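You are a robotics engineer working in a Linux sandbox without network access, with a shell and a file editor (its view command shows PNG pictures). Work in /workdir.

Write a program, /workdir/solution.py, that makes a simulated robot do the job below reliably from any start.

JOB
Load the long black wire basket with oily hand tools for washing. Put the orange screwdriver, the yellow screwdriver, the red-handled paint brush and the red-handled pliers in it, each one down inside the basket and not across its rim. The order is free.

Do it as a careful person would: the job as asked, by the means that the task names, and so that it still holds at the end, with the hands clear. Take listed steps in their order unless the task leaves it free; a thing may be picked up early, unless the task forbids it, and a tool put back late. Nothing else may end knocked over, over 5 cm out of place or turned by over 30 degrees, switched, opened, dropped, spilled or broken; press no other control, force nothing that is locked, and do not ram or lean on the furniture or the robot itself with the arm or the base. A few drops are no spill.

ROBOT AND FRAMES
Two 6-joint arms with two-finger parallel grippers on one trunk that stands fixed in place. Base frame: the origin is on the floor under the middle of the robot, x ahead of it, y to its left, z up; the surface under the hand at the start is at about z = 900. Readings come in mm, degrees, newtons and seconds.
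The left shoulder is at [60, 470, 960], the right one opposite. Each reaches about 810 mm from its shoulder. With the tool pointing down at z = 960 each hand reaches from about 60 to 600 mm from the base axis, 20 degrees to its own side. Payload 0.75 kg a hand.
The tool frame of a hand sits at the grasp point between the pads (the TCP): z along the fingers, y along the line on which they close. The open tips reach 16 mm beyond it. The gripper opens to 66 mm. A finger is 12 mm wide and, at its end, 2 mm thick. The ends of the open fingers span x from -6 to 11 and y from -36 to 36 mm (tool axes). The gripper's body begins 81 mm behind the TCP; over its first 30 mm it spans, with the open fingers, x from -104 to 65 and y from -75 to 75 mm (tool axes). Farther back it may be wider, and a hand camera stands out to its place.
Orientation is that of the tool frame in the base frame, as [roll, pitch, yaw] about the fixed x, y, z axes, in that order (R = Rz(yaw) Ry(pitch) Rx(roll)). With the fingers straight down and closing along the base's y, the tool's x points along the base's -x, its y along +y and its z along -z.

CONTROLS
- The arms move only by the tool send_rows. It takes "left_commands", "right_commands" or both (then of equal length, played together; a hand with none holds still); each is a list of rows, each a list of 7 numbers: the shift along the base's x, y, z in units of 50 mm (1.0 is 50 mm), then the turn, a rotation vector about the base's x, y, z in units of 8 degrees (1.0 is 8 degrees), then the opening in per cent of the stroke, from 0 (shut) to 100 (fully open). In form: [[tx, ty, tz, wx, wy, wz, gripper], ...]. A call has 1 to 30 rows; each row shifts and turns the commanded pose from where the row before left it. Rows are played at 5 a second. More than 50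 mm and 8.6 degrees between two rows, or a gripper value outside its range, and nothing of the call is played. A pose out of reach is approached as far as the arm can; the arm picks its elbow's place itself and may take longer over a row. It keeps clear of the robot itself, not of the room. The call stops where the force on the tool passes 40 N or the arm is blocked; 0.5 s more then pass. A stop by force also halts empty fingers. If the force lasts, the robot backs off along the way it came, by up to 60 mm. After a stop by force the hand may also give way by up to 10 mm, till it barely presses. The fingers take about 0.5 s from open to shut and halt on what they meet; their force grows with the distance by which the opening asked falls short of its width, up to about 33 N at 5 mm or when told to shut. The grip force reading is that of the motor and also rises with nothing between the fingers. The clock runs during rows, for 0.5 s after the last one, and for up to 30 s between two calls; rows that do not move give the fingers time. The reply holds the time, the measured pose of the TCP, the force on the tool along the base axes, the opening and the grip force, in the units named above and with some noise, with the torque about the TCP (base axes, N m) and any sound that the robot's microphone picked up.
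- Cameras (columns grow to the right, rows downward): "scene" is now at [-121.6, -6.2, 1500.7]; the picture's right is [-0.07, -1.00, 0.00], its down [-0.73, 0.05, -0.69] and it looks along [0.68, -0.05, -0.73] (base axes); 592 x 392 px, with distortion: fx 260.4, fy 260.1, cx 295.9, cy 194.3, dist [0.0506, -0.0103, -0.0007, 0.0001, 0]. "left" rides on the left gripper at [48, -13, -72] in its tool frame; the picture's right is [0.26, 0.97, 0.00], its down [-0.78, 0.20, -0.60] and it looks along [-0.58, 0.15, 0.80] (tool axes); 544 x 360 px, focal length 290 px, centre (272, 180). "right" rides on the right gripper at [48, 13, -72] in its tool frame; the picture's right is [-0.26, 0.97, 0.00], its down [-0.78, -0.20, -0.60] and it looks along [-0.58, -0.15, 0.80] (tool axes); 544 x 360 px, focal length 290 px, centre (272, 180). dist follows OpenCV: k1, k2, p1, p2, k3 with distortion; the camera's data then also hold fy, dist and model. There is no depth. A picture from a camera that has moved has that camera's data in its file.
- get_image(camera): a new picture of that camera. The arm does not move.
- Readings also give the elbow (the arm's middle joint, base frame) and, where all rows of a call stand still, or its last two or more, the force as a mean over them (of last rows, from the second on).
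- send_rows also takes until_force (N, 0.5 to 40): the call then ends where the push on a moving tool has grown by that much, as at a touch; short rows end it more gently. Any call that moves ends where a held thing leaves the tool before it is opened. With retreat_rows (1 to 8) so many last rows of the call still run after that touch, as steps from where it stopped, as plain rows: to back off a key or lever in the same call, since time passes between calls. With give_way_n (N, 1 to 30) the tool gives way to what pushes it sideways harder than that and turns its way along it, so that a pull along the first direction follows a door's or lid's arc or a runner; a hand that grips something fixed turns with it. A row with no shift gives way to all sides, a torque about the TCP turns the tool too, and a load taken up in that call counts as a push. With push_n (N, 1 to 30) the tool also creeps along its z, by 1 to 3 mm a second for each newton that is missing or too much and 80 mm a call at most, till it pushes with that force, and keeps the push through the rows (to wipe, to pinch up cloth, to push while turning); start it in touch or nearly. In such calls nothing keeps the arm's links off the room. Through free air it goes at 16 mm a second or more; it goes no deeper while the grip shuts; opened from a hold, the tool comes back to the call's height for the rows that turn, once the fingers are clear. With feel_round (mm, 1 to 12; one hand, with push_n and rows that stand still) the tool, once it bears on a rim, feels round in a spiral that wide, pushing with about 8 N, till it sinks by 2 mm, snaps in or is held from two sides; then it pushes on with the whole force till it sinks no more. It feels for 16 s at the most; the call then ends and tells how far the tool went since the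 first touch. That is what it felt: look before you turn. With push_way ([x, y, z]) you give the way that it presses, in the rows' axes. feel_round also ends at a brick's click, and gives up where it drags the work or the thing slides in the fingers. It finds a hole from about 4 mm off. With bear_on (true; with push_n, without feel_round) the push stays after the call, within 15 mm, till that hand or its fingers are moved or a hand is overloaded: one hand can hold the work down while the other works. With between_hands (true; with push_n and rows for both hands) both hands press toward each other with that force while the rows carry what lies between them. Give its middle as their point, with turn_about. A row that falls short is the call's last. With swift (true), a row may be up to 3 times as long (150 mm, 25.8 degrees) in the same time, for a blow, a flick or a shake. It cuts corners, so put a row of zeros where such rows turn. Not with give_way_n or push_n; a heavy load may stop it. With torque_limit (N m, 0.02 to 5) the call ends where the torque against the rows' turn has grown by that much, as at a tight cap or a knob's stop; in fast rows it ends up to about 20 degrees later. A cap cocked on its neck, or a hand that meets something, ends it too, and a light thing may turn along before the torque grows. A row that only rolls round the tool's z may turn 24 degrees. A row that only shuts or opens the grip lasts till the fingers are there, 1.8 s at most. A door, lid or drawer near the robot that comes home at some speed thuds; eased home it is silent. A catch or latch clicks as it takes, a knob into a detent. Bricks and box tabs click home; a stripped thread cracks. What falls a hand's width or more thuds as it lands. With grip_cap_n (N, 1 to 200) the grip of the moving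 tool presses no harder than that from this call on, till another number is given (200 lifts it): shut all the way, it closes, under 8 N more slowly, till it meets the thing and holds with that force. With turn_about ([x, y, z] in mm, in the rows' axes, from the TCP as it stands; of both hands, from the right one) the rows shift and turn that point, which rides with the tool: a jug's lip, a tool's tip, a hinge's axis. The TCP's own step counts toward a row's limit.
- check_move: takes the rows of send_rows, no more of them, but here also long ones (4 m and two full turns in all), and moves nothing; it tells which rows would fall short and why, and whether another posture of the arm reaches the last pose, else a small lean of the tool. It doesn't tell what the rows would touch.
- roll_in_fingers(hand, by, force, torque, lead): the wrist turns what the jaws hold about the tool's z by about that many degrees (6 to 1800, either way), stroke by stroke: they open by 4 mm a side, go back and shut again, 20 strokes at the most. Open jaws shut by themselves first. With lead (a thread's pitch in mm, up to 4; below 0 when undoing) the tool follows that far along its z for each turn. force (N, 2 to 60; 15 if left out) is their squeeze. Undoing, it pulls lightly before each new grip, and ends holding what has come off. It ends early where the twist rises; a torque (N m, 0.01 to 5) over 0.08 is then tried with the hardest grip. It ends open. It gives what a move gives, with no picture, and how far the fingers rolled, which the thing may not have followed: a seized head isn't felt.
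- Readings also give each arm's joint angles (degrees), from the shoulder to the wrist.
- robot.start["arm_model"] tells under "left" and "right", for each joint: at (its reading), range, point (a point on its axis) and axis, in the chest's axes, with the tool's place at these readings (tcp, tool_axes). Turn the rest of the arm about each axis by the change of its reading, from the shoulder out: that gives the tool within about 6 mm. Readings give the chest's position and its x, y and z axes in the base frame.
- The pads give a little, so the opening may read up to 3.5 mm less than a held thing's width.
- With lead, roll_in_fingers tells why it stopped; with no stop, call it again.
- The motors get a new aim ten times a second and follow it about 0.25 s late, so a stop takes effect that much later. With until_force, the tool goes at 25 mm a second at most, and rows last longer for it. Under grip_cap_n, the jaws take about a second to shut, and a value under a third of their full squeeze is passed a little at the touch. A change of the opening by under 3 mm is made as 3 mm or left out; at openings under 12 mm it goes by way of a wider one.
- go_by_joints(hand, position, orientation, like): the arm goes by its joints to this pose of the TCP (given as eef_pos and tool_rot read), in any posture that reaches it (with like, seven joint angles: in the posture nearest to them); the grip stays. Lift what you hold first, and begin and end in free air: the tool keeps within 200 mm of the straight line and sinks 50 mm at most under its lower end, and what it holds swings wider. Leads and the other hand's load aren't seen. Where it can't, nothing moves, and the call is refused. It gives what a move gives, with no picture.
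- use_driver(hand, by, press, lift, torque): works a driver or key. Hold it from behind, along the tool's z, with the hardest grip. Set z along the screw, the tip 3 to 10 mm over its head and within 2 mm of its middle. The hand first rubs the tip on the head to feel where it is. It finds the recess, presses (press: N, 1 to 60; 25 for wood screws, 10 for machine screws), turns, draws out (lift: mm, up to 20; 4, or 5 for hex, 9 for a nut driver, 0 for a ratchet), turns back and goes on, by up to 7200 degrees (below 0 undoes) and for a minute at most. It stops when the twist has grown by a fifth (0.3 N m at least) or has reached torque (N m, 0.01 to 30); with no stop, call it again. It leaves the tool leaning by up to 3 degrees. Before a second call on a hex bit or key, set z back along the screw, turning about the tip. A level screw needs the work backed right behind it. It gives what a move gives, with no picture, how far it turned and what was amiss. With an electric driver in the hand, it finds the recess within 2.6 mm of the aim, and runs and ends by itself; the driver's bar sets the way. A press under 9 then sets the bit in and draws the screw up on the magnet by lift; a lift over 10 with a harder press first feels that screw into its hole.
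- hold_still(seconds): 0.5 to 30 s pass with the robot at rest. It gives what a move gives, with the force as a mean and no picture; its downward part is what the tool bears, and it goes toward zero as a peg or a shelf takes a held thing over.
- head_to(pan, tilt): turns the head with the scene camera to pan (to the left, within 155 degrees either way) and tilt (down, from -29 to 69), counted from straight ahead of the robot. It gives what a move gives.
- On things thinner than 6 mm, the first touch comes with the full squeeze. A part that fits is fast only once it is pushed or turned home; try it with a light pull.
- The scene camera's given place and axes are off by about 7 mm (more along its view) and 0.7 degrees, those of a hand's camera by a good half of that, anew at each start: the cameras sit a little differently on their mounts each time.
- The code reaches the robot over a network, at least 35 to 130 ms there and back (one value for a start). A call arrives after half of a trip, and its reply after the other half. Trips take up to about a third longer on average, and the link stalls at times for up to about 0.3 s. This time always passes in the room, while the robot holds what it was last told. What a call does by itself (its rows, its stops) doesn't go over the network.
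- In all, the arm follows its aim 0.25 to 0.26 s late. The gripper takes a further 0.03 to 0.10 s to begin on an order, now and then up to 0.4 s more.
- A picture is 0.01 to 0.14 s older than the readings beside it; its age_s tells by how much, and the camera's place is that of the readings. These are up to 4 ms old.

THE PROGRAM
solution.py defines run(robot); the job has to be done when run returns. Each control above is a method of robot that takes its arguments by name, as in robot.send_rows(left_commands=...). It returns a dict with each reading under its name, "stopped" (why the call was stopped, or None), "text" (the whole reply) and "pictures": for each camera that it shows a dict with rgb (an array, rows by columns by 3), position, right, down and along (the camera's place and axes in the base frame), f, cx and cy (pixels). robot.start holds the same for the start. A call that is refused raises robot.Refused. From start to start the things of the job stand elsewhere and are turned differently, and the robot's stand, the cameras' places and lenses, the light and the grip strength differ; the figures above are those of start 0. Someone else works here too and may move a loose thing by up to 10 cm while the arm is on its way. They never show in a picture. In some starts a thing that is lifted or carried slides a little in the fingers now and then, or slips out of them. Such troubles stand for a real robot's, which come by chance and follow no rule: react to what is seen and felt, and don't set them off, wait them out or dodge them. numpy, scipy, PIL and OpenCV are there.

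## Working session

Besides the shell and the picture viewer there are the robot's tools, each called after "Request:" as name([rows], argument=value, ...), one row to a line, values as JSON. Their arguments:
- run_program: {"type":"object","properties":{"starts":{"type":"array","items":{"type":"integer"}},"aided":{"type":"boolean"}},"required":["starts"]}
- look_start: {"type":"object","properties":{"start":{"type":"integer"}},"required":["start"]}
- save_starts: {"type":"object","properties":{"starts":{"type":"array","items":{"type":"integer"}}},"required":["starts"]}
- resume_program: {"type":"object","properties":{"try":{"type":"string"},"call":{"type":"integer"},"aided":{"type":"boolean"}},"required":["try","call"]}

Start 0 reads:
t: 0.0
left_eef_pos: [300.5, 470.5, 1157.6]
left_tool_rot: [-179.9, -0.5, 180.0]
left_ft_force: [-0.4, -0.7, -0.2]
left_wrist_torque: [0.02, 0.02, 0.01]
left_opening: 65.9
left_grip_force: 0.1
left_joint angles: [-0.1, -19.2, 0.0, 90.8, 0.1, 108.9, -0.2]
left_elbow: [18.0, 470.1, 1263.0]
right_eef_pos: [300.2, -469.9, 1157.8]
right_tool_rot: [179.9, -0.5, 179.9]
right_ft_force: [-0.1, -0.5, -0.4]
right_wrist_torque: [0.0, -0.03, -0.02]
right_opening: 65.9
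right_grip_force: 0.0
right_joint angles: [0.0, -19.2, 0.0, 90.8, 0.1, 109.0, 0.1]
right_elbow: [17.1, -470.1, 1263.0]
chest position: [-0.0, 0.0, 959.9]
chest axes: [[1.0, 0.0, 0.0], [0.0, 1.0, 0.0], [0.0, 0.0, 1.0]]
head pan, tilt: [-4.2, 46.7]
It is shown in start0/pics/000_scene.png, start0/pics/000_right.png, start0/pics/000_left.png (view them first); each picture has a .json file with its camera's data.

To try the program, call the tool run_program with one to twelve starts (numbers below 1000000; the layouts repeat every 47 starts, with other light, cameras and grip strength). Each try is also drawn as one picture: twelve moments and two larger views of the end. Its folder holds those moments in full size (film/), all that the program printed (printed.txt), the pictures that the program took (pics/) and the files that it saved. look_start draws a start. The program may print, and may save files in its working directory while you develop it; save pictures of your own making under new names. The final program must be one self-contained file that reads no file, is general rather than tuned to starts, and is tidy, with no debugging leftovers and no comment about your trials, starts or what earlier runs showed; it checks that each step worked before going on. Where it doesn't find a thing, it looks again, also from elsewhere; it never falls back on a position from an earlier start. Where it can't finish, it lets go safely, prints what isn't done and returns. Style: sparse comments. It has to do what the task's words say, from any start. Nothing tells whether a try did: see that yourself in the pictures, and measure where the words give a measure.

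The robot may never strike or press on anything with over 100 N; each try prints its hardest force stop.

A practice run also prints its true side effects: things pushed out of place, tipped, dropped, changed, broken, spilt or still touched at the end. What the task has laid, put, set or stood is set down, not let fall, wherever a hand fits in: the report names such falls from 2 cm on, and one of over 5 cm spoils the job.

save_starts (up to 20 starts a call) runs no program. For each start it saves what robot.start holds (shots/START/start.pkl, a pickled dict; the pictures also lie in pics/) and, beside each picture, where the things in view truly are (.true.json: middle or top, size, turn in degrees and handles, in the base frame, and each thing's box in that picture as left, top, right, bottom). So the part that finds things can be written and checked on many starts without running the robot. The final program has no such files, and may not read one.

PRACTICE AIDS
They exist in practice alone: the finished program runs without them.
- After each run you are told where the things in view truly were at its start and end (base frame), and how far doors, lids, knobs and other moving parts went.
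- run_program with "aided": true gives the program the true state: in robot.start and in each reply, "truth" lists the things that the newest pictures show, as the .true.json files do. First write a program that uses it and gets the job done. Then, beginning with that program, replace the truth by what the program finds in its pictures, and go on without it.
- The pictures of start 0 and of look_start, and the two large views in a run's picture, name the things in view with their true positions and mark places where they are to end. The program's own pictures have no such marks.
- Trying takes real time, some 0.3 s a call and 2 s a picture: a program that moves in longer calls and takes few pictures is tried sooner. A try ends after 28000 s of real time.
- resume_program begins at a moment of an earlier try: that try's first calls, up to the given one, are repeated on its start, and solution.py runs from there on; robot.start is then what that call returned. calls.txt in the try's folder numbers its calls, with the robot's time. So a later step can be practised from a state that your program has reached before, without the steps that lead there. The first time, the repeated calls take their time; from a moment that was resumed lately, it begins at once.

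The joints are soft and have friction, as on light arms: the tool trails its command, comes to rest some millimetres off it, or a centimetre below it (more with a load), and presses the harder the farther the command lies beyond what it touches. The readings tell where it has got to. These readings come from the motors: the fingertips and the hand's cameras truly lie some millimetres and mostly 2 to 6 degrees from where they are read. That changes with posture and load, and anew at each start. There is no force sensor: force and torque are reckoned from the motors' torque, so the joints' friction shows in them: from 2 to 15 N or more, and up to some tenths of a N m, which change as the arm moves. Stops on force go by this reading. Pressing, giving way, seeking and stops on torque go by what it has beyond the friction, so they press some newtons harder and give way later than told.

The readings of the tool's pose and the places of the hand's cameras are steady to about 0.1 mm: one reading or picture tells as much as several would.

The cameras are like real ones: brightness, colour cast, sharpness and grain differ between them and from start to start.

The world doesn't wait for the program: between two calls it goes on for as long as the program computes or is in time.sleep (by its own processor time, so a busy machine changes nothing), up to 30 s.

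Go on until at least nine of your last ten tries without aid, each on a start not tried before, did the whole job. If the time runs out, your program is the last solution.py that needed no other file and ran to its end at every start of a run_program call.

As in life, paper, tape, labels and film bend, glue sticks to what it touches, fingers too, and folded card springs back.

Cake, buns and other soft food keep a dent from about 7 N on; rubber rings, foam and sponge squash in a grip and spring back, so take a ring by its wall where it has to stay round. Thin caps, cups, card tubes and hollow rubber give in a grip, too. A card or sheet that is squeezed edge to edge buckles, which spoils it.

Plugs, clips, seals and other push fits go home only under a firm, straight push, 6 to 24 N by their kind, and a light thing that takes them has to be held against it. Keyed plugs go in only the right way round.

```bash
cd /workdir; ls -laR . | head -60; cat start0/pics/*.json; nproc; python3 -c "import numpy, scipy, cv2, PIL; print(numpy.__version__, scipy.__version__, cv2.__version__, PIL.__version__)"; pip list 2>/dev/null
```

```text
.:
total 16
drwxr-xr-x  4 agent agent 4096 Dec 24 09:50 .
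drwxr-xr-x 22 root  root  4096 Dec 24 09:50 ..
drwxr-xr-x  2 agent agent 4096 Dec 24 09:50 pics
drwxr-xr-x  3 agent agent 4096 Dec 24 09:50 start0

./pics:
total 8
drwxr-xr-x 2 agent agent 4096 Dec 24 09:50 .
drwxr-xr-x 4 agent agent 4096 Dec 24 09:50 ..

./start0:
total 12
drwxr-xr-x 3 agent agent 4096 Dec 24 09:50 .
drwxr-xr-x 4 agent agent 4096 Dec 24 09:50 ..
drwxr-xr-x 2 agent agent 4096 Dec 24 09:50 pics

./start0/pics:
total 988
drwxr-xr-x 2 agent agent   4096 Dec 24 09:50 .
drwxr-xr-x 3 agent agent   4096 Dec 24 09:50 ..
-rw-r--r-- 1 agent agent    192 Jan  1  1970 000_left.json
-rw-r--r-- 1 agent agent 304803 Jan  1  1970 000_left.png
-rw-r--r-- 1 agent agent    194 Jan  1  1970 000_right.json
-rw-r--r-- 1 agent agent 274349 Jan  1  1970 000_right.png
-rw-r--r-- 1 agent agent    274 Jan  1  1970 000_scene.json
-rw-r--r-- 1 agent agent 405721 Jan  1  1970 000_scene.png
{"position": [253.4, 457.2, 1230.9], "right": [-0.2569, 0.9664, 0.002], "down": [0.7804, 0.2061, 0.5903], "along": [0.57, 0.1532, -0.8072], "f": 290.3, "cx": 272.0, "cy": 180.0, "age_s": 0.04}{"position": [252.6, -456.5, 1230.5], "right": [0.2557, 0.9668, 0.0], "down": [0.7813, -0.2066, 0.589], "along": [0.5694, -0.1506, -0.8081], "f": 290.3, "cx": 272.0, "cy": 180.0, "age_s": 0.047}{"position": [-121.6, -6.2, 1500.7], "right": [-0.0729, -0.9973, 0.0], "down": [-0.7256, 0.0531, -0.6861], "along": [0.6842, -0.05, -0.7276], "f": 260.4, "cx": 295.9, "cy": 194.3, "fy": 260.1, "dist": [0.0506, -0.0103, -0.0007, 0.0001, 0], "model": "radial", "age_s": 0.027}2
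2.3.5 1.16.1 4.12.0 12.3.0
```

View /workdir/start0/pics/000_scene.png

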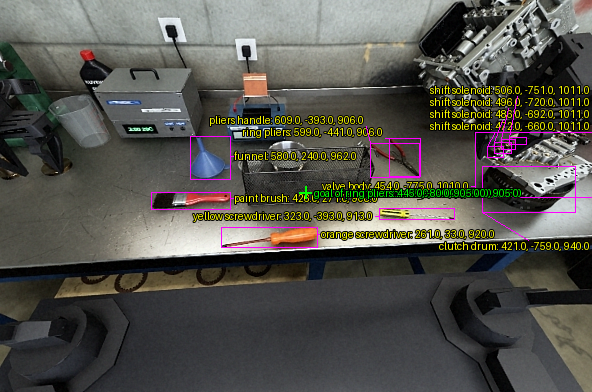

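View /workdir/start0/pics/000_right.png

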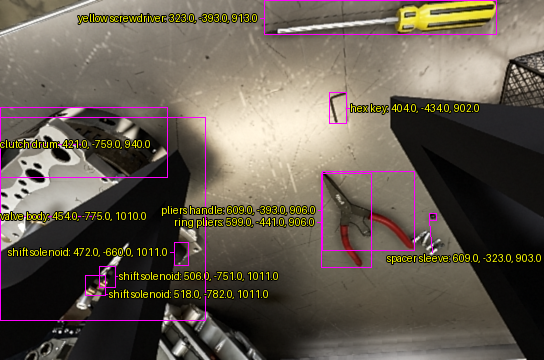

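View /workdir/start0/pics/000_left.png

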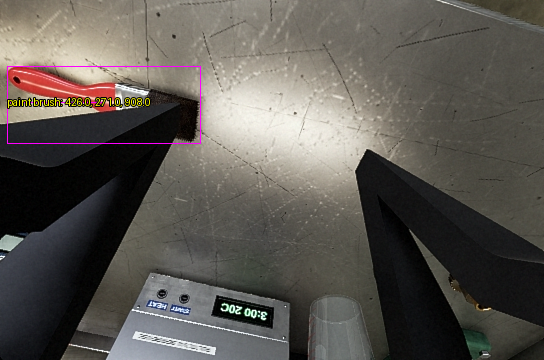

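Request:
save_starts(starts=[0,1,2,3,4,5,6,7,8,9,10,11,12,13,14,15,16,17,18,19])

```text
shots/0: start.pkl, pics/000_scene.true.json, pics/000_right.true.json, pics/000_left.true.json
shots/1: start.pkl, pics/000_scene.true.json, pics/000_right.true.json, pics/000_left.true.json
shots/2: start.pkl, pics/000_scene.true.json, pics/000_right.true.json, pics/000_left.true.json
shots/3: start.pkl, pics/000_scene.true.json, pics/000_right.true.json, pics/000_left.true.json
shots/4: start.pkl, pics/000_scene.true.json, pics/000_right.true.json, pics/000_left.true.json
shots/5: start.pkl, pics/000_scene.true.json, pics/000_right.true.json, pics/000_left.true.json
shots/6: start.pkl, pics/000_scene.true.json, pics/000_right.true.json, pics/000_left.true.json
shots/7: start.pkl, pics/000_scene.true.json, pics/000_right.true.json, pics/000_left.true.json
shots/8: start.pkl, pics/000_scene.true.json, pics/000_right.true.json, pics/000_left.true.json
shots/9: start.pkl, pics/000_scene.true.json, pics/000_right.true.json, pics/000_left.true.json
shots/10: start.pkl, pics/000_scene.true.json, pics/000_right.true.json, pics/000_left.true.json
shots/11: start.pkl, pics/000_scene.true.json, pics/000_right.true.json, pics/000_left.true.json
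shots/12: start.pkl, pics/000_scene.true.json, pics/000_right.true.json, pics/000_left.true.json
shots/13: start.pkl, pics/000_scene.true.json, pics/000_right.true.json, pics/000_left.true.json
shots/14: start.pkl, pics/000_scene.true.json, pics/000_right.true.json, pics/000_left.true.json
shots/15: start.pkl, pics/000_scene.true.json, pics/000_right.true.json, pics/000_left.true.json
shots/16: start.pkl, pics/000_scene.true.json, pics/000_right.true.json, pics/000_left.true.json
shots/17: start.pkl, pics/000_scene.true.json, pics/000_right.true.json, pics/000_left.true.json
shots/18: start.pkl, pics/000_scene.true.json, pics/000_right.true.json, pics/000_left.true.json
shots/19: start.pkl, pics/000_scene.true.json, pics/000_right.true.json, pics/000_left.true.json
```

Request:
look_start(start=1)

```text
t: 0.0
left_eef_pos: [300.7, 470.2, 1157.7]
left_tool_rot: [-179.9, -0.4, -180.0]
left_ft_force: [0.1, 0.7, 0.1]
left_wrist_torque: [0.03, -0.04, 0.01]
left_opening: 66.0
left_grip_force: 0.0
left_joint angles: [-0.1, -19.2, 0.0, 90.8, 0.1, 108.9, -0.2]
left_elbow: [18.1, 470.1, 1262.9]
right_eef_pos: [300.2, -470.2, 1158.2]
right_tool_rot: [180.0, -0.4, -179.9]
right_ft_force: [-0.8, -0.5, -0.6]
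right_wrist_torque: [0.02, -0.01, 0.0]
right_opening: 66.0
right_grip_force: 0.1
right_joint angles: [0.0, -19.2, 0.0, 90.8, 0.0, 109.0, -0.2]
right_elbow: [17.2, -469.9, 1262.8]
chest position: [-0.1, -0.1, 959.9]
chest axes: [[1.0, 0.0, 0.0], [0.0, 1.0, 0.0], [0.0, 0.0, 1.0]]
head pan, tilt: [-4.9, 48.2]
pictures: runs/002_start1/pics/000_scene.png, runs/002_start1/pics/000_right.png, runs/002_start1/pics/000_left.png
```

```bash
cd /workdir; cat shots/0/pics/000_scene.true.json; echo; cat shots/0/pics/000_right.true.json; echo; python3 -c "
import pickle
d=pickle.load(open('shots/0/start.pkl','rb'))
for k,v in d.items():
    if k=='pictures':
        for c,p in v.items(): print(c,{a:(b.shape if a=='rgb' else b) for a,b in p.items()})
    else: print(k,repr(v))
"; ls shots/0 shots/0/pics
```

```text
{"time_s": 0.0, "things": [{"name": "orange screwdriver", "centre": [261.0, 33.0, 920.0], "size": [256.0, 31.0, 35.0], "yaw": 96.0, "tilt": 3, "foot_top_z": [896.0, 944.0], "box": [221, 227, 317, 247]}, {"name": "mesh basket", "top": [445.0, -80.0, 905.0], "size": [340.0, 82.0], "yaw": -90.0}, {"name": "yellow screwdriver", "centre": [323.0, -393.0, 913.0], "size": [209.0, 20.0, 23.0], "yaw": -100.0, "tilt": 2, "foot_top_z": [898.0, 929.0], "box": [379, 208, 454, 219]}, {"name": "paint brush", "centre": [426.0, 271.0, 908.0], "size": [220.0, 51.0, 17.0], "yaw": 91.0, "tilt": 0, "foot_top_z": [900.0, 917.0], "handles": [[427.0, 207.0, 908.0]], "box": [151, 192, 230, 209]}, {"name": "ring pliers", "centre": [599.0, -441.0, 906.0], "size": [47.0, 222.0, 15.0], "yaw": 94.0, "tilt": 0, "foot_top_z": [899.0, 914.0], "box": [389, 138, 420, 176]}, {"name": "hex key", "centre": [404.0, -434.0, 902.0], "size": [34.0, 20.0, 4.0], "yaw": -175.0, "tilt": 0, "foot_top_z": [900.0, 904.0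]}, {"name": "shift solenoid", "centre": [472.0, -660.0, 1011.0], "size": [51.0, 24.0, 31.0], "yaw": -158.0, "tilt": 0, "foot_top_z": [996.0, 1027.0], "box": [487, 146, 503, 157]}, {"name": "shift solenoid", "centre": [486.0, -692.0, 1011.0], "size": [51.0, 24.0, 31.0], "yaw": -158.0, "tilt": 0, "foot_top_z": [996.0, 1027.0], "box": [494, 142, 511, 153]}, {"name": "shift solenoid", "centre": [496.0, -720.0, 1011.0], "size": [51.0, 24.0, 31.0], "yaw": -158.0, "tilt": 0, "foot_top_z": [996.0, 1027.0], "box": [501, 139, 515, 149]}, {"name": "shift solenoid", "centre": [506.0, -751.0, 1011.0], "size": [51.0, 24.0, 31.0], "yaw": -158.0, "tilt": 0, "foot_top_z": [996.0, 1027.0], "box": [509, 137, 526, 144]}, {"name": "valve body", "centre": [454.0, -775.0, 1010.0], "size": [218.0, 258.0, 59.0], "yaw": -158.0, "tilt": 0, "foot_top_z": [980.0, 1039.0], "box": [475, 132, 595, 197]}, {"name": "clutch drum", "centre": [421.0, -759.0, 940.0], "size": [196.0, 196.0, 80.0], "yaw": -90.0, "tilt": 0, "foot_top_z": [900.0, 980.0], "box": [482, 166, 575, 212]}, {"name": "pliers handle", "centre": [609.0, -393.0, 906.0], "moves": "turns", "axis": [0.0, 0.0, -1.0], "pivot": [558.0, -446.0, 904.0], "now": -0.0, "shut_open": [0.0, 24.0], "box": [370, 143, 419, 177]}, {"name": "shift solenoid", "centre": [518.0, -782.0, 1011.0], "size": [51.0, 24.0, 31.0], "yaw": -158.0, "tilt": 0, "foot_top_z": [996.0, 1027.0]}, {"name": "funnel", "centre": [580.0, 240.0, 962.0], "size": [135.0, 115.0, 125.0], "yaw": -90.0, "tilt": 0, "foot_top_z": [900.0, 1025.0], "box": [190, 136, 230, 179]}, {"name": "spacer sleeve", "centre": [609.0, -323.0, 903.0], "size": [8.0, 8.0, 7.0], "yaw": -90.0, "tilt": 0, "foot_top_z": [900.0, 907.0]}]}
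{"time_s": 0.0, "things": [{"name": "orange screwdriver", "centre": [261.0, 33.0, 920.0], "size": [256.0, 31.0, 35.0], "yaw": 96.0, "tilt": 3, "foot_top_z": [896.0, 944.0]}, {"name": "mesh basket", "top": [445.0, -80.0, 905.0], "size": [340.0, 82.0], "yaw": -90.0}, {"name": "yellow screwdriver", "centre": [323.0, -393.0, 913.0], "size": [209.0, 20.0, 23.0], "yaw": -100.0, "tilt": 2, "foot_top_z": [898.0, 929.0], "box": [264, 0, 496, 34]}, {"name": "paint brush", "centre": [426.0, 271.0, 908.0], "size": [220.0, 51.0, 17.0], "yaw": 91.0, "tilt": 0, "foot_top_z": [900.0, 917.0], "handles": [[427.0, 207.0, 908.0]]}, {"name": "ring pliers", "centre": [599.0, -441.0, 906.0], "size": [47.0, 222.0, 15.0], "yaw": 94.0, "tilt": 0, "foot_top_z": [899.0, 914.0], "box": [321, 173, 371, 267]}, {"name": "hex key", "centre": [404.0, -434.0, 902.0], "size": [34.0, 20.0, 4.0], "yaw": -175.0, "tilt": 0, "foot_top_z": [900.0, 904.0], "box": [329, 92, 346, 123]}, {"name": "shift solenoid", "centre": [472.0, -660.0, 1011.0], "size": [51.0, 24.0, 31.0], "yaw": -158.0, "tilt": 0, "foot_top_z": [996.0, 1027.0], "box": [174, 242, 188, 265]}, {"name": "shift solenoid", "centre": [486.0, -692.0, 1011.0], "size": [51.0, 24.0, 31.0], "yaw": -158.0, "tilt": 0, "foot_top_z": [996.0, 1027.0]}, {"name": "shift solenoid", "centre": [496.0, -720.0, 1011.0], "size": [51.0, 24.0, 31.0], "yaw": -158.0, "tilt": 0, "foot_top_z": [996.0, 1027.0]}, {"name": "shift solenoid", "centre": [506.0, -751.0, 1011.0], "size": [51.0, 24.0, 31.0], "yaw": -158.0, "tilt": 0, "foot_top_z": [996.0, 1027.0], "box": [99, 266, 115, 287]}, {"name": "valve body", "centre": [454.0, -775.0, 1010.0], "size": [218.0, 258.0, 59.0], "yaw": -158.0, "tilt": 0, "foot_top_z": [980.0, 1039.0], "box": [0, 117, 205, 320]}, {"name": "clutch drum",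 "centre": [421.0, -759.0, 940.0], "size": [196.0, 196.0, 80.0], "yaw": -90.0, "tilt": 0, "foot_top_z": [900.0, 980.0], "box": [0, 107, 167, 177]}, {"name": "pliers handle", "centre": [609.0, -393.0, 906.0], "moves": "turns", "axis": [0.0, 0.0, -1.0], "pivot": [558.0, -446.0, 904.0], "now": -0.0, "shut_open": [0.0, 24.0], "box": [322, 171, 414, 250]}, {"name": "shift solenoid", "centre": [518.0, -782.0, 1011.0], "size": [51.0, 24.0, 31.0], "yaw": -158.0, "tilt": 0, "foot_top_z": [996.0, 1027.0], "box": [85, 275, 105, 295]}, {"name": "funnel", "centre": [580.0, 240.0, 962.0], "size": [135.0, 115.0, 125.0], "yaw": -90.0, "tilt": 0, "foot_top_z": [900.0, 1025.0]}, {"name": "spacer sleeve", "centre": [609.0, -323.0, 903.0], "size": [8.0, 8.0, 7.0], "yaw": -90.0, "tilt": 0, "foot_top_z": [900.0, 907.0], "box": [429, 213, 436, 220]}]}
stopped None
text 't: 0.0\nleft_eef_pos: [300.5, 470.5, 1157.6]\nleft_tool_rot: [-179.9, -0.5, 180.0]\nleft_ft_force: [-0.4, -0.7, -0.2]\nleft_wrist_torque: [0.02, 0.02, 0.01]\nleft_opening: 65.9\nleft_grip_force: 0.1\nleft_joint angles: [-0.1, -19.2, 0.0, 90.8, 0.1, 108.9, -0.2]\nleft_elbow: [18.0, 470.1, 1263.0]\nright_eef_pos: [300.2, -469.9, 1157.8]\nright_tool_rot: [179.9, -0.5, 179.9]\nright_ft_force: [-0.1, -0.5, -0.4]\nright_wrist_torque: [0.0, -0.03, -0.02]\nright_opening: 65.9\nright_grip_force: 0.0\nright_joint angles: [0.0, -19.2, 0.0, 90.8, 0.1, 109.0, 0.1]\nright_elbow: [17.1, -470.1, 1263.0]\nchest position: [-0.0, 0.0, 959.9]\nchest axes: [[1.0, 0.0, 0.0], [0.0, 1.0, 0.0], [0.0, 0.0, 1.0]]\nhead pan, tilt: [-4.2, 46.7]'
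t 0.0
left_eef_pos [300.5, 470.5, 1157.6]
left_tool_rot [-179.9, -0.5, 180.0]
left_ft_force [-0.4, -0.7, -0.2]
left_wrist_torque [0.02, 0.02, 0.01]
left_opening 65.9
left_grip_force 0.1
left_joint angles [-0.1, -19.2, 0.0, 90.8, 0.1, 108.9, -0.2]
left_elbow [18.0, 470.1, 1263.0]
right_eef_pos [300.2, -469.9, 1157.8]
right_tool_rot [179.9, -0.5, 179.9]
right_ft_force [-0.1, -0.5, -0.4]
right_wrist_torque [0.0, -0.03, -0.02]
right_opening 65.9
right_grip_force 0.0
right_joint angles [0.0, -19.2, 0.0, 90.8, 0.1, 109.0, 0.1]
right_elbow [17.1, -470.1, 1263.0]
chest position [-0.0, 0.0, 959.9]
chest axes [[1.0, 0.0, 0.0], [0.0, 1.0, 0.0], [0.0, 0.0, 1.0]]
head pan, tilt [-4.2, 46.7]
scene {'position': array([-121.6,   -6.2, 1500.7]), 'right': array([-0.0729, -0.9973,  0.    ]), 'down': array([-0.7256,  0.0531, -0.6861]), 'along': array([ 0.6842, -0.05  , -0.7276]), 'f': 260.4, 'cx': 295.9, 'cy': 194.3, 'fy': 260.1, 'dist': array([ 0.0506, -0.0103, -0.0007,  0.0001,  0.    ]), 'model': 'radial', 'age_s': 0.027, 'rgb': (392, 592, 3)}
right {'position': array([ 252.6, -456.5, 1230.5]), 'right': array([0.2557, 0.9668, 0.    ]), 'down': array([ 0.7813, -0.2066,  0.589 ]), 'along': array([ 0.5694, -0.1506, -0.8081]), 'f': 290.3, 'cx': 272.0, 'cy': 180.0, 'age_s': 0.047, 'rgb': (360, 544, 3)}
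left {'position': array([ 253.4,  457.2, 1230.9]), 'right': array([-0.2569,  0.9664,  0.002 ]), 'down': array([0.7804, 0.2061, 0.5903]), 'along': array([ 0.57  ,  0.1532, -0.8072]), 'f': 290.3, 'cx': 272.0, 'cy': 180.0, 'age_s': 0.04, 'rgb': (360, 544, 3)}
arm_model {'left': {'at': [-0.14, -19.21, 0.0, 90.83, 0.07, 108.9, -0.2], 'range': [[-175.0, 175.0], [-104.0, 70.0], [0.0, 0.0], [2.0, 178.0], [-175.0, 175.0], [-105.0, 126.0], [-175.0, 175.0]], 'point': [[60.0, 470.0, -48.0], [60.0, 470.0, 0.0], [60.0, 470.0, 0.0], [17.5, 469.9, 302.9], [207.3, 470.3, 366.0], [302.2, 470.6, 397.5], [301.3, 470.5, 292.7]], 'axis': [[0.0, 0.0, -1.0], [-0.0024, 1.0, 0.0], [0.0, 0.0, 0.0], [-0.0024, 1.0, 0.0], [-0.949, -0.0022, -0.3153], [-0.002, 1.0, -0.0011], [0.009, 0.0011, 1.0]], 'slides': [False, False, False, False, False, False, False], 'tcp': [300.5, 470.4, 197.8], 'tool_axes': [[-1.0, 0.0006, 0.0082], [0.0006, 1.0, -0.0011], [-0.0082, -0.0011, -1.0]]}, 'right': {'at': [0.02, -19.23, 0.0, 90.82, 0.09, 108.96, 0.07], 'range': [[-175.0, 175.0], [-104.0, 70.0], [0.0, 0.0], [2.0, 178.0], [-175.0, 175.0], [-105.0, 126.0], [-175.0, 175.0]], 'point': [[60.0, -470.0, -48.1], [60.0, -470.0, 0.0], [60.0, -470.0, 0.0], [17.4, -470.0, 302.9], [207.2, -470.0, 366.0], [302.1, -469.9, 397.6], [301.1, -469.8, 292.9]], 'axis': [[0.0, 0.0, 1.0], [-0.0003, 1.0, 0.0], [0.0, 0.0, 0.0], [-0.0003, 1.0, 0.0], [0.9489, 0.0003, 0.3157], [-0.0008, 1.0, 0.0015], [-0.0097, 0.0015, -1.0]], 'slides': [False, False, False, False, False, False, False], 'tcp': [300.2, -469.6, 197.9], 'tool_axes': [[-1.0, 0.0012, 0.0089], [0.0012, 1.0, 0.0015], [-0.0089, 0.0015, -1.0]]}}
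shots/0:
pics
start.pkl

shots/0/pics:
000_left.json
000_left.png
000_left.true.json
000_right.json
000_right.png
000_right.true.json
000_scene.json
000_scene.png
000_scene.true.json
```

Request:
save_starts(starts=[20,21,22,23,24,25,26,27,28,29,30,31,32,33,34,35])

```text
shots/20: start.pkl, pics/000_scene.true.json, pics/000_right.true.json, pics/000_left.true.json
shots/21: start.pkl, pics/000_scene.true.json, pics/000_right.true.json, pics/000_left.true.json
shots/22: start.pkl, pics/000_scene.true.json, pics/000_right.true.json, pics/000_left.true.json
shots/23: start.pkl, pics/000_scene.true.json, pics/000_right.true.json, pics/000_left.true.json
shots/24: start.pkl, pics/000_scene.true.json, pics/000_right.true.json, pics/000_left.true.json
shots/25: start.pkl, pics/000_scene.true.json, pics/000_right.true.json, pics/000_left.true.json
shots/26: start.pkl, pics/000_scene.true.json, pics/000_right.true.json, pics/000_left.true.json
shots/27: start.pkl, pics/000_scene.true.json, pics/000_right.true.json, pics/000_left.true.json
shots/28: start.pkl, pics/000_scene.true.json, pics/000_right.true.json, pics/000_left.true.json
shots/29: start.pkl, pics/000_scene.true.json, pics/000_right.true.json, pics/000_left.true.json
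shots/30: start.pkl, pics/000_scene.true.json, pics/000_right.true.json, pics/000_left.true.json
shots/31: start.pkl, pics/000_scene.true.json, pics/000_right.true.json, pics/000_left.true.json
shots/32: start.pkl, pics/000_scene.true.json, pics/000_right.true.json, pics/000_left.true.json
shots/33: start.pkl, pics/000_scene.true.json, pics/000_right.true.json, pics/000_left.true.json
shots/34: start.pkl, pics/000_scene.true.json, pics/000_right.true.json, pics/000_left.true.json
shots/35: start.pkl, pics/000_scene.true.json, pics/000_right.true.json, pics/000_left.true.json
```

View /workdir/runs/002_start1/pics/000_scene.png

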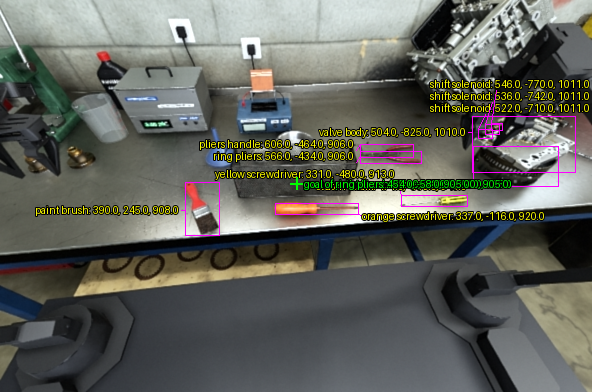

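```bash
cd /workdir; cat > tab.py <<'E'
import json,sys,glob
for s in range(36):
    T={}
    for c in ['scene','left','right']:
        for t in json.load(open(f'shots/{s}/pics/000_{c}.true.json'))['things']:
            T.setdefault(t['name'],t)
    o=f'{s:2d} '
    for n in ['mesh basket','orange screwdriver','yellow screwdriver','paint brush','ring pliers','funnel']:
        t=T.get(n)
        if not t: o+=f'{n[:6]} ---- | '; continue
        p=t.get('centre',t.get('top'))
        o+=f"{n[:6]} {p[0]:4.0f},{p[1]:5.0f} y{t['yaw']:5.0f} | "
    t=T.get('pliers handle')
    print(o, t and (t['now'],t['shut_open']))
    if s<36: print('      ',[ (k,[int(v) for v in (t.get('centre') or t.get('top'))[:2]]) for k,t in T.items() if k not in ['mesh basket','orange screwdriver','yellow screwdriver','paint brush','ring pliers','funnel','shift solenoid','pliers handle','valve body']])
E
python3 tab.py
cat > sheet.py <<'E'
import cv2,numpy as np,pickle,sys
def load(s): return pickle.load(open(f'shots/{s}/start.pkl','rb'))
for k in range(4):
    ims=[]
    for s in range(k*9,k*9+9):
        im=load(s)['pictures']['scene']['rgb'][90:290,110:510][:,:,::-1].copy()
        im=cv2.resize(im,None,fx=1.6,fy=1.6,interpolation=cv2.INTER_CUBIC)
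        cv2.putText(im,str(s),(5,20),0,0.7,(0,255,255),2)
        ims.append(im)
    cv2.imwrite(f'/workdir/pics/sheet{k}.png',np.vstack([np.hstack(ims[i:i+3]) for i in (0,3,6)]))
E
python3 sheet.py
```

```text
 0 mesh b  445,  -80 y  -90 | orange  261,   33 y   96 | yellow  323, -393 y -100 | paint   426,  271 y   91 | ring p  599, -441 y   94 | funnel  580,  240 y  -90 |  (-0.0, [0.0, 24.0])
       [('hex key', [404, -434]), ('clutch drum', [421, -759]), ('spacer sleeve', [609, -323])]
 1 mesh b  454,  -58 y  -94 | orange  337, -116 y  -95 | yellow  331, -480 y   92 | paint   390,  245 y -154 | ring p  566, -434 y  -21 | funnel ---- |  (-0.0, [0.0, 24.0])
       [('hex key', [454, -484]), ('clutch drum', [471, -809])]
 2 mesh b  495,   70 y  -90 | orange  375,   94 y   97 | yellow  329, -279 y   98 | paint   409,  354 y    4 | ring p  615, -333 y  121 | funnel  630,  390 y  -90 |  (-0.0, [0.0, 24.0])
       [('clutch drum', [471, -609])]
 3 mesh b  429, -108 y   92 | orange  298,  -55 y   84 | yellow  258, -339 y  -96 | paint   374,  211 y -168 | ring p  540, -503 y  105 | funnel  580,  240 y  -90 |  (-0.0, [0.0, 24.0])
       [('hex key', [404, -434])]
 4 mesh b  429,  -78 y   89 | orange  295,  -10 y -106 | yellow  289, -371 y   62 | paint   388,  382 y   80 | ring p  632, -418 y  161 | funnel  580,  290 y  -90 |  (-0.0, [0.0, 24.0])
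       [('hex key', [404, -384]), ('clutch drum', [421, -709])]
 5 mesh b ---- | orange  349,  -16 y   86 | yellow  295, -335 y  -56 | paint   290,  251 y   96 | ring p  551, -470 y   -2 | funnel ---- |  (-0.0, [0.0, 24.0])
       [('hex key', [404, -484]), ('spacer sleeve', [609, -373]), ('clutch drum', [421, -809]), ('pump hub bush', [600, 690]), ('valve body bolt', [651, -390])]
 6 mesh b ---- | orange  319,  -34 y   99 | yellow  414, -249 y   93 | paint   477,  294 y   97 | ring p  605, -465 y   -3 | funnel ---- |  (-0.0, [0.0, 24.0])
       [('hex key', [454, -434]), ('clutch drum', [471, -759])]
 7 mesh b  428, -118 y   95 | orange  268,  -74 y   87 | yellow  296, -331 y  -68 | paint   352,  324 y  -55 | ring p  629, -523 y   91 | funnel  580,  240 y  -90 |  None
       [('hex key', [404, -434])]
 8 mesh b  477,  -52 y  -89 | orange  332,    1 y   73 | yellow  379, -364 y   90 | paint   441,  384 y  -85 | ring p  673, -400 y  132 | funnel  630,  290 y  -90 |  (-0.0, [0.0, 24.0])
       [('hex key', [454, -384]), ('clutch drum', [471, -709])]
 9 mesh b  445, -130 y  -90 | orange  303,  -64 y   61 | yellow  294, -367 y  136 | paint   332,  254 y -151 | ring p  585, -564 y   34 | funnel  580,  190 y  -90 |  None
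       [('hex key', [404, -484]), ('pump hub bush', [600, 690]), ('pump hub', [600, 690])]
10 mesh b  495,  -30 y  -90 | orange  410,   64 y   88 | yellow  347, -289 y  -50 | paint   454,  371 y  -78 | ring p  666, -416 y -154 | funnel  630,  290 y  -90 |  (-0.0, [0.0, 24.0])
       [('hex key', [454, -384]), ('clutch drum', [471, -709])]
11 mesh b  445,  -80 y  -90 | orange  274,  -35 y -101 | yellow  305, -294 y -124 | paint   358,  292 y   92 | ring p  611, -451 y -103 | funnel  580,  240 y  -90 |  (-0.0, [0.0, 24.0])
       [('hex key', [404, -434]), ('clutch drum', [421, -759]), ('spacer sleeve', [609, -323])]
12 mesh b ---- | orange  292,   17 y  -60 | yellow  351, -386 y   85 | paint   325,  400 y  120 | ring p  762, -379 y   73 | funnel  580,  290 y  -90 |  None
       [('hex key', [404, -384]), ('clutch drum', [421, -709])]
13 mesh b  495,  -80 y  -90 | orange  389,  -15 y  -84 | yellow  334, -347 y   97 | paint   462,  262 y   57 | ring p  539, -525 y  -77 | funnel ---- |  (-0.0, [0.0, 24.0])
       [('hex key', [454, -434]), ('clutch drum', [471, -759])]
14 mesh b  495,  -80 y  -90 | orange  376,  -95 y  104 | yellow  382, -419 y  114 | paint   376,  214 y -167 | ring p  652, -527 y   64 | funnel ---- |  None
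       [('hex key', [454, -434])]
15 mesh b  495,  -30 y  -90 | orange  389,  -68 y  -99 | yellow  388, -313 y  107 | paint   452,  369 y  -83 | ring p  616, -399 y -107 | funnel  630,  290 y  -90 |  (-0.0, [0.0, 24.0])
       [('hex key', [454, -384]), ('clutch drum', [471, -709])]
16 mesh b  445,  -80 y  -90 | orange  299,  -21 y -114 | yellow  328, -391 y  -97 | paint   360,  288 y  -13 | ring p  477, -502 y   -4 | funnel  580,  240 y  -90 |  (-0.0, [0.0, 24.0])
       [('hex key', [404, -434]), ('clutch drum', [421, -759]), ('spacer sleeve', [609, -323])]
17 mesh b  421,  -62 y  -91 | orange  285,   12 y  102 | yellow  285, -368 y   76 | paint   362,  343 y  179 | ring p  543, -509 y   48 | funnel  580,  240 y  -90 |  None
       [('hex key', [404, -434])]
18 mesh b  545,   20 y  -90 | orange  384,   29 y  -65 | yellow  432, -245 y  -68 | paint   435,  451 y  -95 | ring p  653, -372 y   58 | funnel ---- |  None
       [('clutch drum', [521, -659])]
19 mesh b  475, -124 y   86 | orange  360,  -99 y  -90 | yellow  356, -427 y  -99 | paint   427,  281 y   64 | ring p  536, -484 y   20 | funnel ---- |  None
       [('hex key', [454, -484])]
20 mesh b  445, -130 y  -90 | orange  281,  -73 y  -91 | yellow  293, -424 y  -53 | paint   397,  263 y  -65 | ring p  540, -539 y -102 | funnel ---- |  None
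       [('hex key', [404, -484]), ('pump hub bush', [600, 690]), ('pump hub', [600, 690])]
21 mesh b ---- | orange  298,  -24 y   76 | yellow  301, -352 y   90 | paint   393,  244 y -163 | ring p  633, -513 y    8 | funnel  580,  240 y  -90 |  None
       [('hex key', [404, -434]), ('clutch drum', [421, -759]), ('spacer sleeve', [609, -323])]
22 mesh b  445,  -80 y  -90 | orange  289,  -61 y -109 | yellow  273, -344 y -107 | paint   368,  255 y   40 | ring p  575, -349 y  180 | funnel  580,  240 y  -90 |  (-0.0, [0.0, 24.0])
       [('hex key', [404, -434]), ('clutch drum', [421, -759]), ('spacer sleeve', [609, -323])]
23 mesh b  445, -130 y  -90 | orange  313,  -87 y   86 | yellow  350, -427 y  -88 | paint   294,  283 y -119 | ring p  590, -531 y  117 | funnel  580,  190 y  -90 |  None
       [('hex key', [404, -484]), ('pump hub bush', [600, 690]), ('pump hub', [600, 690])]
24 mesh b  495,  -30 y  -90 | orange  349,   19 y   87 | yellow  382, -316 y   87 | paint   374,  288 y -151 | ring p  663, -451 y -154 | funnel  630,  290 y  -90 |  (-0.0, [0.0, 24.0])
       [('hex key', [454, -384]), ('clutch drum', [471, -709])]
25 mesh b  453,   33 y  -88 | orange  360,  -49 y  -90 | yellow  377, -323 y  160 | paint   326,  262 y  -90 | ring p  546, -530 y  -58 | funnel ---- |  (-0.0, [0.0, 24.0])
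       [('hex key', [454, -434]), ('clutch drum', [471, -759])]
26 mesh b  436, -129 y  -90 | orange  290,  -40 y  100 | yellow  280, -350 y  107 | paint   315,  283 y  107 | ring p  595, -458 y  -86 | funnel  580,  240 y  -90 |  None
       [('hex key', [404, -434])]
27 mesh b  472,  -46 y  -89 | orange  333,   46 y  -86 | yellow  307, -452 y  -89 | paint   367,  252 y  179 | ring p  600, -461 y   87 | funnel ---- |  (-0.0, [0.0, 24.0])
       [('hex key', [454, -434]), ('clutch drum', [471, -759])]
28 mesh b  463, -176 y  -92 | orange  313,  -72 y  -81 | yellow  329, -372 y -111 | paint   405,  234 y   53 | ring p  628, -518 y -171 | funnel ---- |  None
       [('hex key', [454, -484])]
29 mesh b ---- | orange  307,  126 y  -81 | yellow  333, -310 y -175 | paint   344,  335 y  177 | ring p  554, -478 y -106 | funnel  580,  290 y  -90 |  (-0.0, [0.0, 24.0])
       [('hex key', [404, -384]), ('clutch drum', [421, -709])]
30 mesh b  442,  -92 y   92 | orange  290,  -76 y  -63 | yellow  302, -340 y  -92 | paint   292,  191 y -101 | ring p  523, -507 y  109 | funnel  580,  240 y  -90 |  (-0.0, [0.0, 24.0])
       [('hex key', [404, -434]), ('clutch drum', [421, -759])]
31 mesh b  495,  -80 y  -90 | orange  386,  -26 y  -88 | yellow  306, -412 y   93 | paint   436,  298 y  -33 | ring p  629, -452 y   98 | funnel ---- |  None
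       [('hex key', [454, -434])]
32 mesh b  445,  -80 y  -90 | orange  296,  -25 y -101 | yellow  303, -439 y   91 | paint   301,  292 y  -49 | ring p  501, -463 y -154 | funnel  580,  240 y  -90 |  (-0.0, [0.0, 24.0])
       [('hex key', [404, -434])]
33 mesh b  425,  -12 y  -89 | orange  286,  -31 y  103 | yellow  322, -320 y -148 | paint   379,  345 y  170 | ring p  573, -444 y   81 | funnel  580,  240 y  -90 |  (-0.0, [0.0, 24.0])
       [('hex key', [404, -434]), ('clutch drum', [421, -759])]
34 mesh b  445, -130 y  -90 | orange  324,  -28 y  -98 | yellow  436, -409 y  175 | paint   361,  182 y    4 | ring p  667, -502 y -128 | funnel  580,  190 y  -90 |  None
       [('pump hub bush', [600, 690]), ('pump hub', [600, 690])]
35 mesh b  434, -109 y  -90 | orange  270,  -26 y  -76 | yellow  265, -352 y  -96 | paint   336,  275 y  152 | ring p  548, -510 y  -75 | funnel  580,  240 y  -90 |  None
       [('hex key', [404, -434])]
```

View /workdir/pics/sheet0.png

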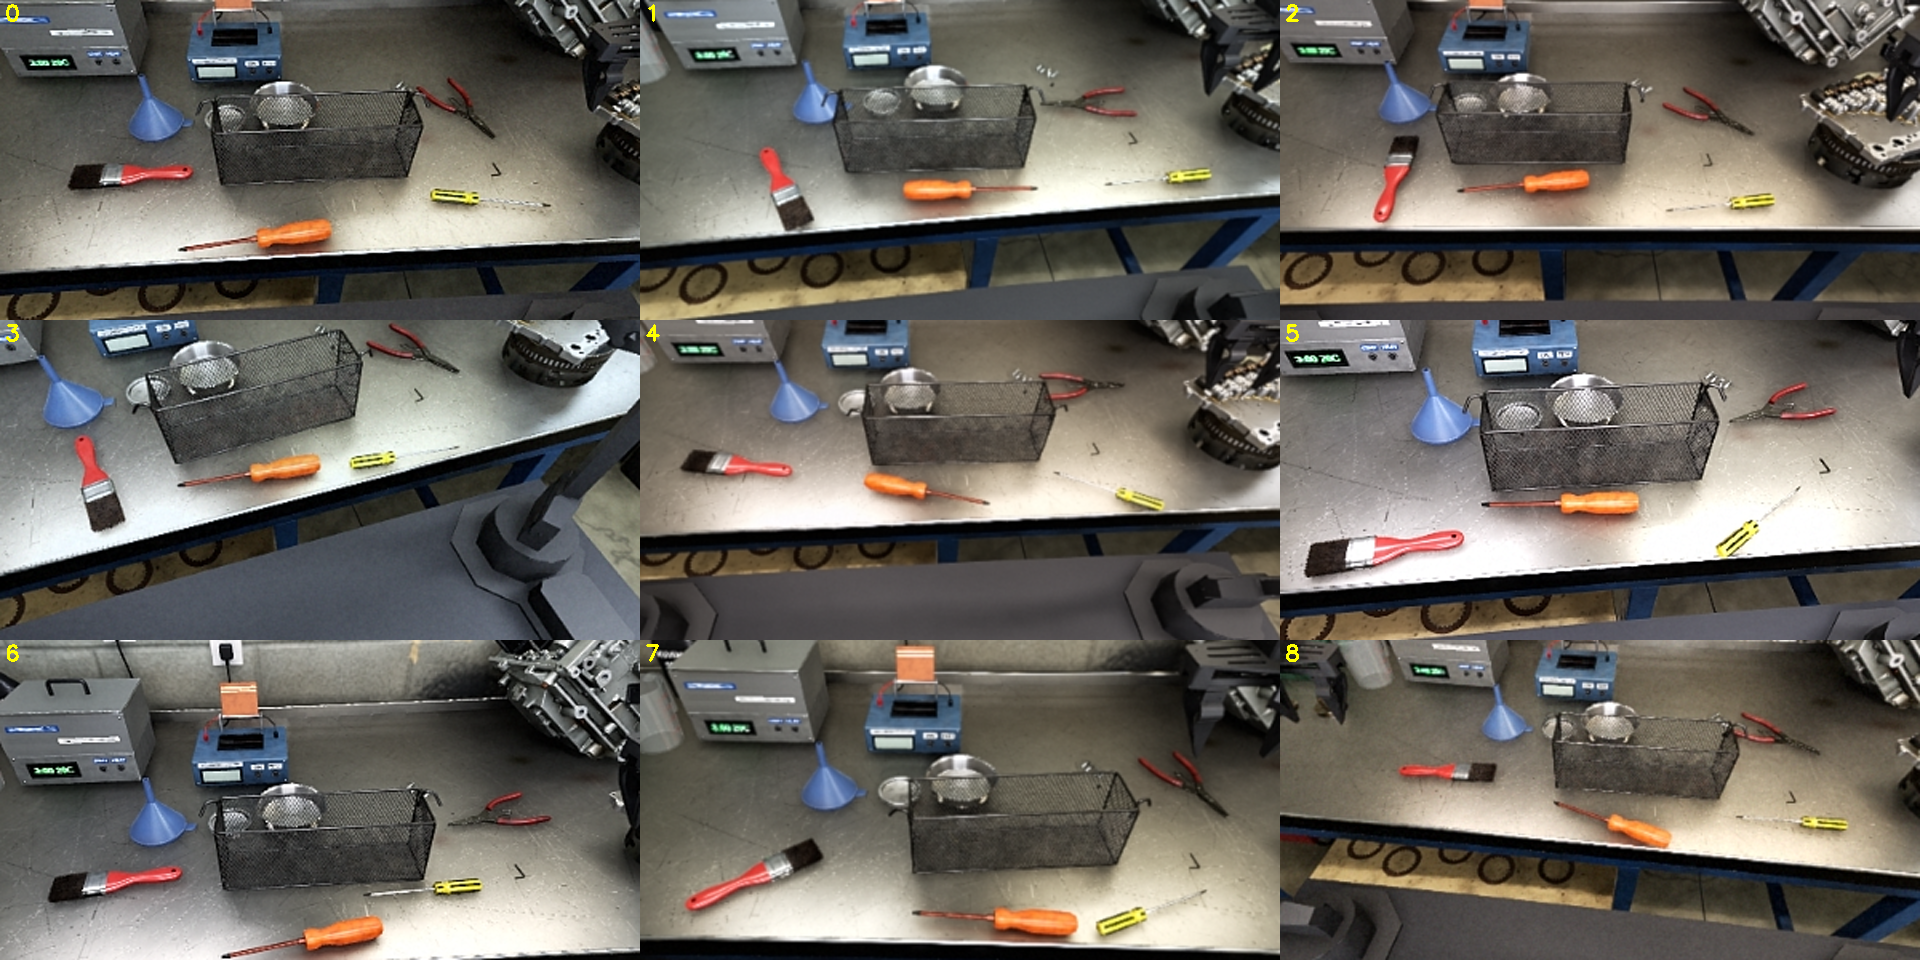

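```bash
cd /workdir; python3 - <<'E'
import cv2,numpy as np,pickle
def load(s): return pickle.load(open(f'shots/{s}/start.pkl','rb'))
im=load(5)['pictures']['scene']['rgb'][:,:,::-1]
cv2.imwrite('pics/z.png',cv2.resize(im[100:260,180:480],None,fx=6,fy=6,interpolation=cv2.INTER_CUBIC))
for s in range(36):
    d=load(s);p=d['pictures']['scene']
    print(s,p['position'],round(p['f']),p['rgb'].shape,d['head pan, tilt'],p.get('dist'),d['chest position'],d['left_eef_pos'],d['pictures']['left']['f'],d['pictures']['right']['f'])
E
```

```text
0 [-121.6   -6.2 1500.7] 260 (392, 592, 3) [-4.2, 46.7] [ 0.0506 -0.0103 -0.0007  0.0001  0.    ] [-0.0, 0.0, 959.9] [300.5, 470.5, 1157.6] 290.3 290.3
1 [-123.3   -7.1 1498.4] 245 (392, 592, 3) [-4.9, 48.2] [ 0.0506 -0.0103 -0.0007  0.0001  0.    ] [-0.1, -0.1, 959.9] [300.7, 470.2, 1157.7] 290.3 290.3
2 [-1.2140e+02 -1.0000e-01  1.5009e+03] 243 (392, 592, 3) [0.0, 46.6] [ 0.0506 -0.0103 -0.0007  0.0001  0.    ] [-0.0, 0.0, 960.1] [300.6, 470.0, 1158.1] 290.3 290.3
3 [-133.7  -21.8 1488.6] 248 (392, 592, 3) [-16.6, 55.3] [ 0.0506 -0.0103 -0.0007  0.0001  0.    ] [0.1, 0.0, 960.0] [300.4, 469.5, 1158.0] 290.3 290.3
4 [-128.    -3.8 1491.7] 224 (392, 592, 3) [-2.7, 52.9] [ 0.0506 -0.0103 -0.0007  0.0001  0.    ] [-0.1, 0.1, 960.1] [300.6, 469.6, 1157.5] 290.3 290.3
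5 [-123.5   -6.8 1498. ] 281 (392, 592, 3) [-4.7, 48.5] [ 0.0506 -0.0103 -0.0007  0.0001  0.    ] [0.0, -0.0, 960.0] [300.3, 470.2, 1157.8] 290.3 290.3
6 [-114.4   -5.7 1514.3] 278 (392, 592, 3) [-3.6, 38.0] [ 0.0506 -0.0103 -0.0007  0.0001  0.    ] [0.0, 0.1, 960.0] [300.7, 470.6, 1157.9] 290.3 290.3
7 [-116.9    2.  1508.8] 272 (392, 592, 3) [1.2, 41.4] [ 0.0506 -0.0103 -0.0007  0.0001  0.    ] [0.1, -0.1, 960.0] [300.5, 470.0, 1158.2] 290.3 290.3
8 [-125.2    9.4 1496.1] 224 (392, 592, 3) [6.5, 49.9] [ 0.0506 -0.0103 -0.0007  0.0001  0.    ] [-0.0, 0.1, 959.9] [300.4, 469.7, 1157.8] 290.3 290.3
9 [-119.6  -20.9 1508.3] 256 (392, 592, 3) [-13.4, 41.8] [ 0.0506 -0.0103 -0.0007  0.0001  0.    ] [0.0, 0.1, 960.0] [300.8, 470.0, 1158.0] 290.3 290.3
10 [-124.7   11.8 1497.1] 234 (392, 592, 3) [8.1, 49.1] [ 0.0506 -0.0103 -0.0007  0.0001  0.    ] [0.1, -0.1, 959.9] [300.1, 470.3, 1158.0] 290.3 290.3
11 [-130.9  -13.  1489.4] 241 (392, 592, 3) [-9.7, 54.6] [ 0.0506 -0.0103 -0.0007  0.0001  0.    ] [0.1, 0.1, 959.9] [300.7, 470.3, 1157.7] 290.3 290.3
12 [-122.4    5.3 1499.5] 231 (392, 592, 3) [3.6, 47.5] [ 0.0506 -0.0103 -0.0007  0.0001  0.    ] [-0.0, 0.1, 960.1] [300.3, 470.6, 1157.9] 290.3 290.3
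13 [-115.8   -7.6 1511.5] 258 (392, 592, 3) [-4.7, 39.7] [ 0.0506 -0.0103 -0.0007  0.0001  0.    ] [0.2, 0.1, 959.8] [300.5, 470.3, 1158.4] 290.3 290.3
14 [-129.8  -12.2 1490.6] 234 (392, 592, 3) [-9.0, 53.8] [ 0.0506 -0.0103 -0.0007  0.0001  0.    ] [-0.1, -0.1, 960.0] [299.9, 470.5, 1157.7] 290.3 290.3
15 [-119.    11.5 1506.1] 265 (392, 592, 3) [7.5, 43.1] [ 0.0506 -0.0103 -0.0007  0.0001  0.    ] [-0.1, 0.0, 960.2] [300.2, 469.8, 1157.8] 290.3 290.3
16 [-117.8  -17.4 1510.3] 223 (392, 592, 3) [-11.0, 40.5] [ 0.0506 -0.0103 -0.0007  0.0001  0.    ] [0.2, 0.1, 960.1] [300.3, 469.4, 1157.9] 290.3 290.3
17 [-128.   -10.2 1492.4] 293 (392, 592, 3) [-7.4, 52.5] [ 0.0506 -0.0103 -0.0007  0.0001  0.    ] [-0.1, -0.0, 959.9] [300.0, 470.1, 1157.9] 290.3 290.3
18 [-1.2200e+02  9.0000e-01  1.4999e+03] 278 (392, 592, 3) [0.6, 47.2] [ 0.0506 -0.0103 -0.0007  0.0001  0.    ] [-0.0, -0.1, 960.0] [300.5, 470.2, 1157.9] 290.3 290.3
19 [-1.1400e+02 -1.1000e+00  1.5149e+03] 238 (392, 592, 3) [-0.6, 37.6] [ 0.0506 -0.0103 -0.0007  0.0001  0.    ] [-0.1, 0.2, 959.9] [300.4, 470.8, 1157.7] 290.3 290.3
20 [-117.2  -16.9 1511.1] 238 (392, 592, 3) [-10.7, 40.0] [ 0.0506 -0.0103 -0.0007  0.0001  0.    ] [-0.1, 0.0, 960.1] [300.2, 469.9, 1158.2] 290.3 290.3
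21 [-117.6   -5.8 1507.7] 255 (392, 592, 3) [-3.7, 42.1] [ 0.0506 -0.0103 -0.0007  0.0001  0.    ] [0.1, -0.1, 960.0] [300.3, 469.6, 1158.0] 290.3 290.3
22 [-115.5  -14.3 1509.1] 260 (392, 592, 3) [-8.8, 40.4] [ 0.0506 -0.0103 -0.0007  0.0001  0.    ] [-0.0, 0.0, 959.9] [300.3, 469.6, 1157.9] 290.3 290.3
23 [-121.8   -3.5 1500.3] 301 (392, 592, 3) [-2.3, 47.0] [ 0.0506 -0.0103 -0.0007  0.0001  0.    ] [0.1, 0.0, 960.0] [300.4, 469.7, 1158.4] 290.3 290.3
24 [-121.8  -12.9 1501.7] 257 (392, 592, 3) [-8.6, 46.1] [ 0.0506 -0.0103 -0.0007  0.0001  0.    ] [0.0, -0.1, 960.0] [300.5, 470.3, 1158.1] 290.3 290.3
25 [-1.1470e+02 -8.0000e-01  1.5132e+03] 235 (392, 592, 3) [-0.5, 38.6] [ 0.0506 -0.0103 -0.0007  0.0001  0.    ] [-0.1, -0.0, 959.9] [299.8, 470.7, 1158.3] 290.3 290.3
26 [-120.5   -3.  1502.2] 303 (392, 592, 3) [-2.0, 45.7] [ 0.0506 -0.0103 -0.0007  0.0001  0.    ] [-0.0, 0.1, 960.0] [300.5, 470.2, 1157.8] 290.3 290.3
27 [-126.5  -20.7 1497.1] 291 (392, 592, 3) [-14.4, 49.1] [ 0.0506 -0.0103 -0.0007  0.0001  0.    ] [-0.0, 0.0, 960.0] [300.3, 469.3, 1158.6] 290.3 290.3
28 [-116.2  -14.8 1512.5] 300 (392, 592, 3) [-9.2, 39.1] [ 0.0506 -0.0103 -0.0007  0.0001  0.    ] [-0.1, 0.1, 960.1] [300.4, 470.3, 1158.0] 290.3 290.3
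29 [-122.1   -2.9 1499.9] 304 (392, 592, 3) [-1.9, 47.3] [ 0.0506 -0.0103 -0.0007  0.0001  0.    ] [0.0, -0.1, 960.0] [300.2, 469.6, 1157.9] 290.3 290.3
30 [-122.2   -2.3 1499.6] 285 (392, 592, 3) [-1.6, 47.5] [ 0.0506 -0.0103 -0.0007  0.0001  0.    ] [0.3, 0.1, 960.1] [300.5, 469.8, 1157.7] 290.3 290.3
31 [-1.2630e+02 -5.0000e-01  1.4938e+03] 232 (392, 592, 3) [-0.4, 51.4] [ 0.0506 -0.0103 -0.0007  0.0001  0.    ] [-0.2, -0.1, 959.9] [299.9, 469.8, 1158.7] 290.3 290.3
32 [-125.6   -2.8 1494.7] 245 (392, 592, 3) [-2.0, 50.8] [ 0.0506 -0.0103 -0.0007  0.0001  0.    ] [0.1, -0.1, 959.9] [299.9, 469.6, 1158.2] 290.3 290.3
33 [-123.9   -5.  1497.3] 307 (392, 592, 3) [-3.5, 49.0] [ 0.0506 -0.0103 -0.0007  0.0001  0.    ] [0.2, -0.1, 960.2] [300.5, 469.8, 1157.5] 290.3 290.3
34 [-132.8  -25.9 1491. ] 241 (392, 592, 3) [-19.3, 53.5] [ 0.0506 -0.0103 -0.0007  0.0001  0.    ] [-0.2, -0.1, 960.1] [299.8, 470.4, 1157.9] 290.3 290.3
35 [-131.2    1.6 1487.9] 230 (392, 592, 3) [1.2, 55.8] [ 0.0506 -0.0103 -0.0007  0.0001  0.    ] [0.0, 0.1, 960.0] [300.2, 469.7, 1158.4] 290.3 290.3
```

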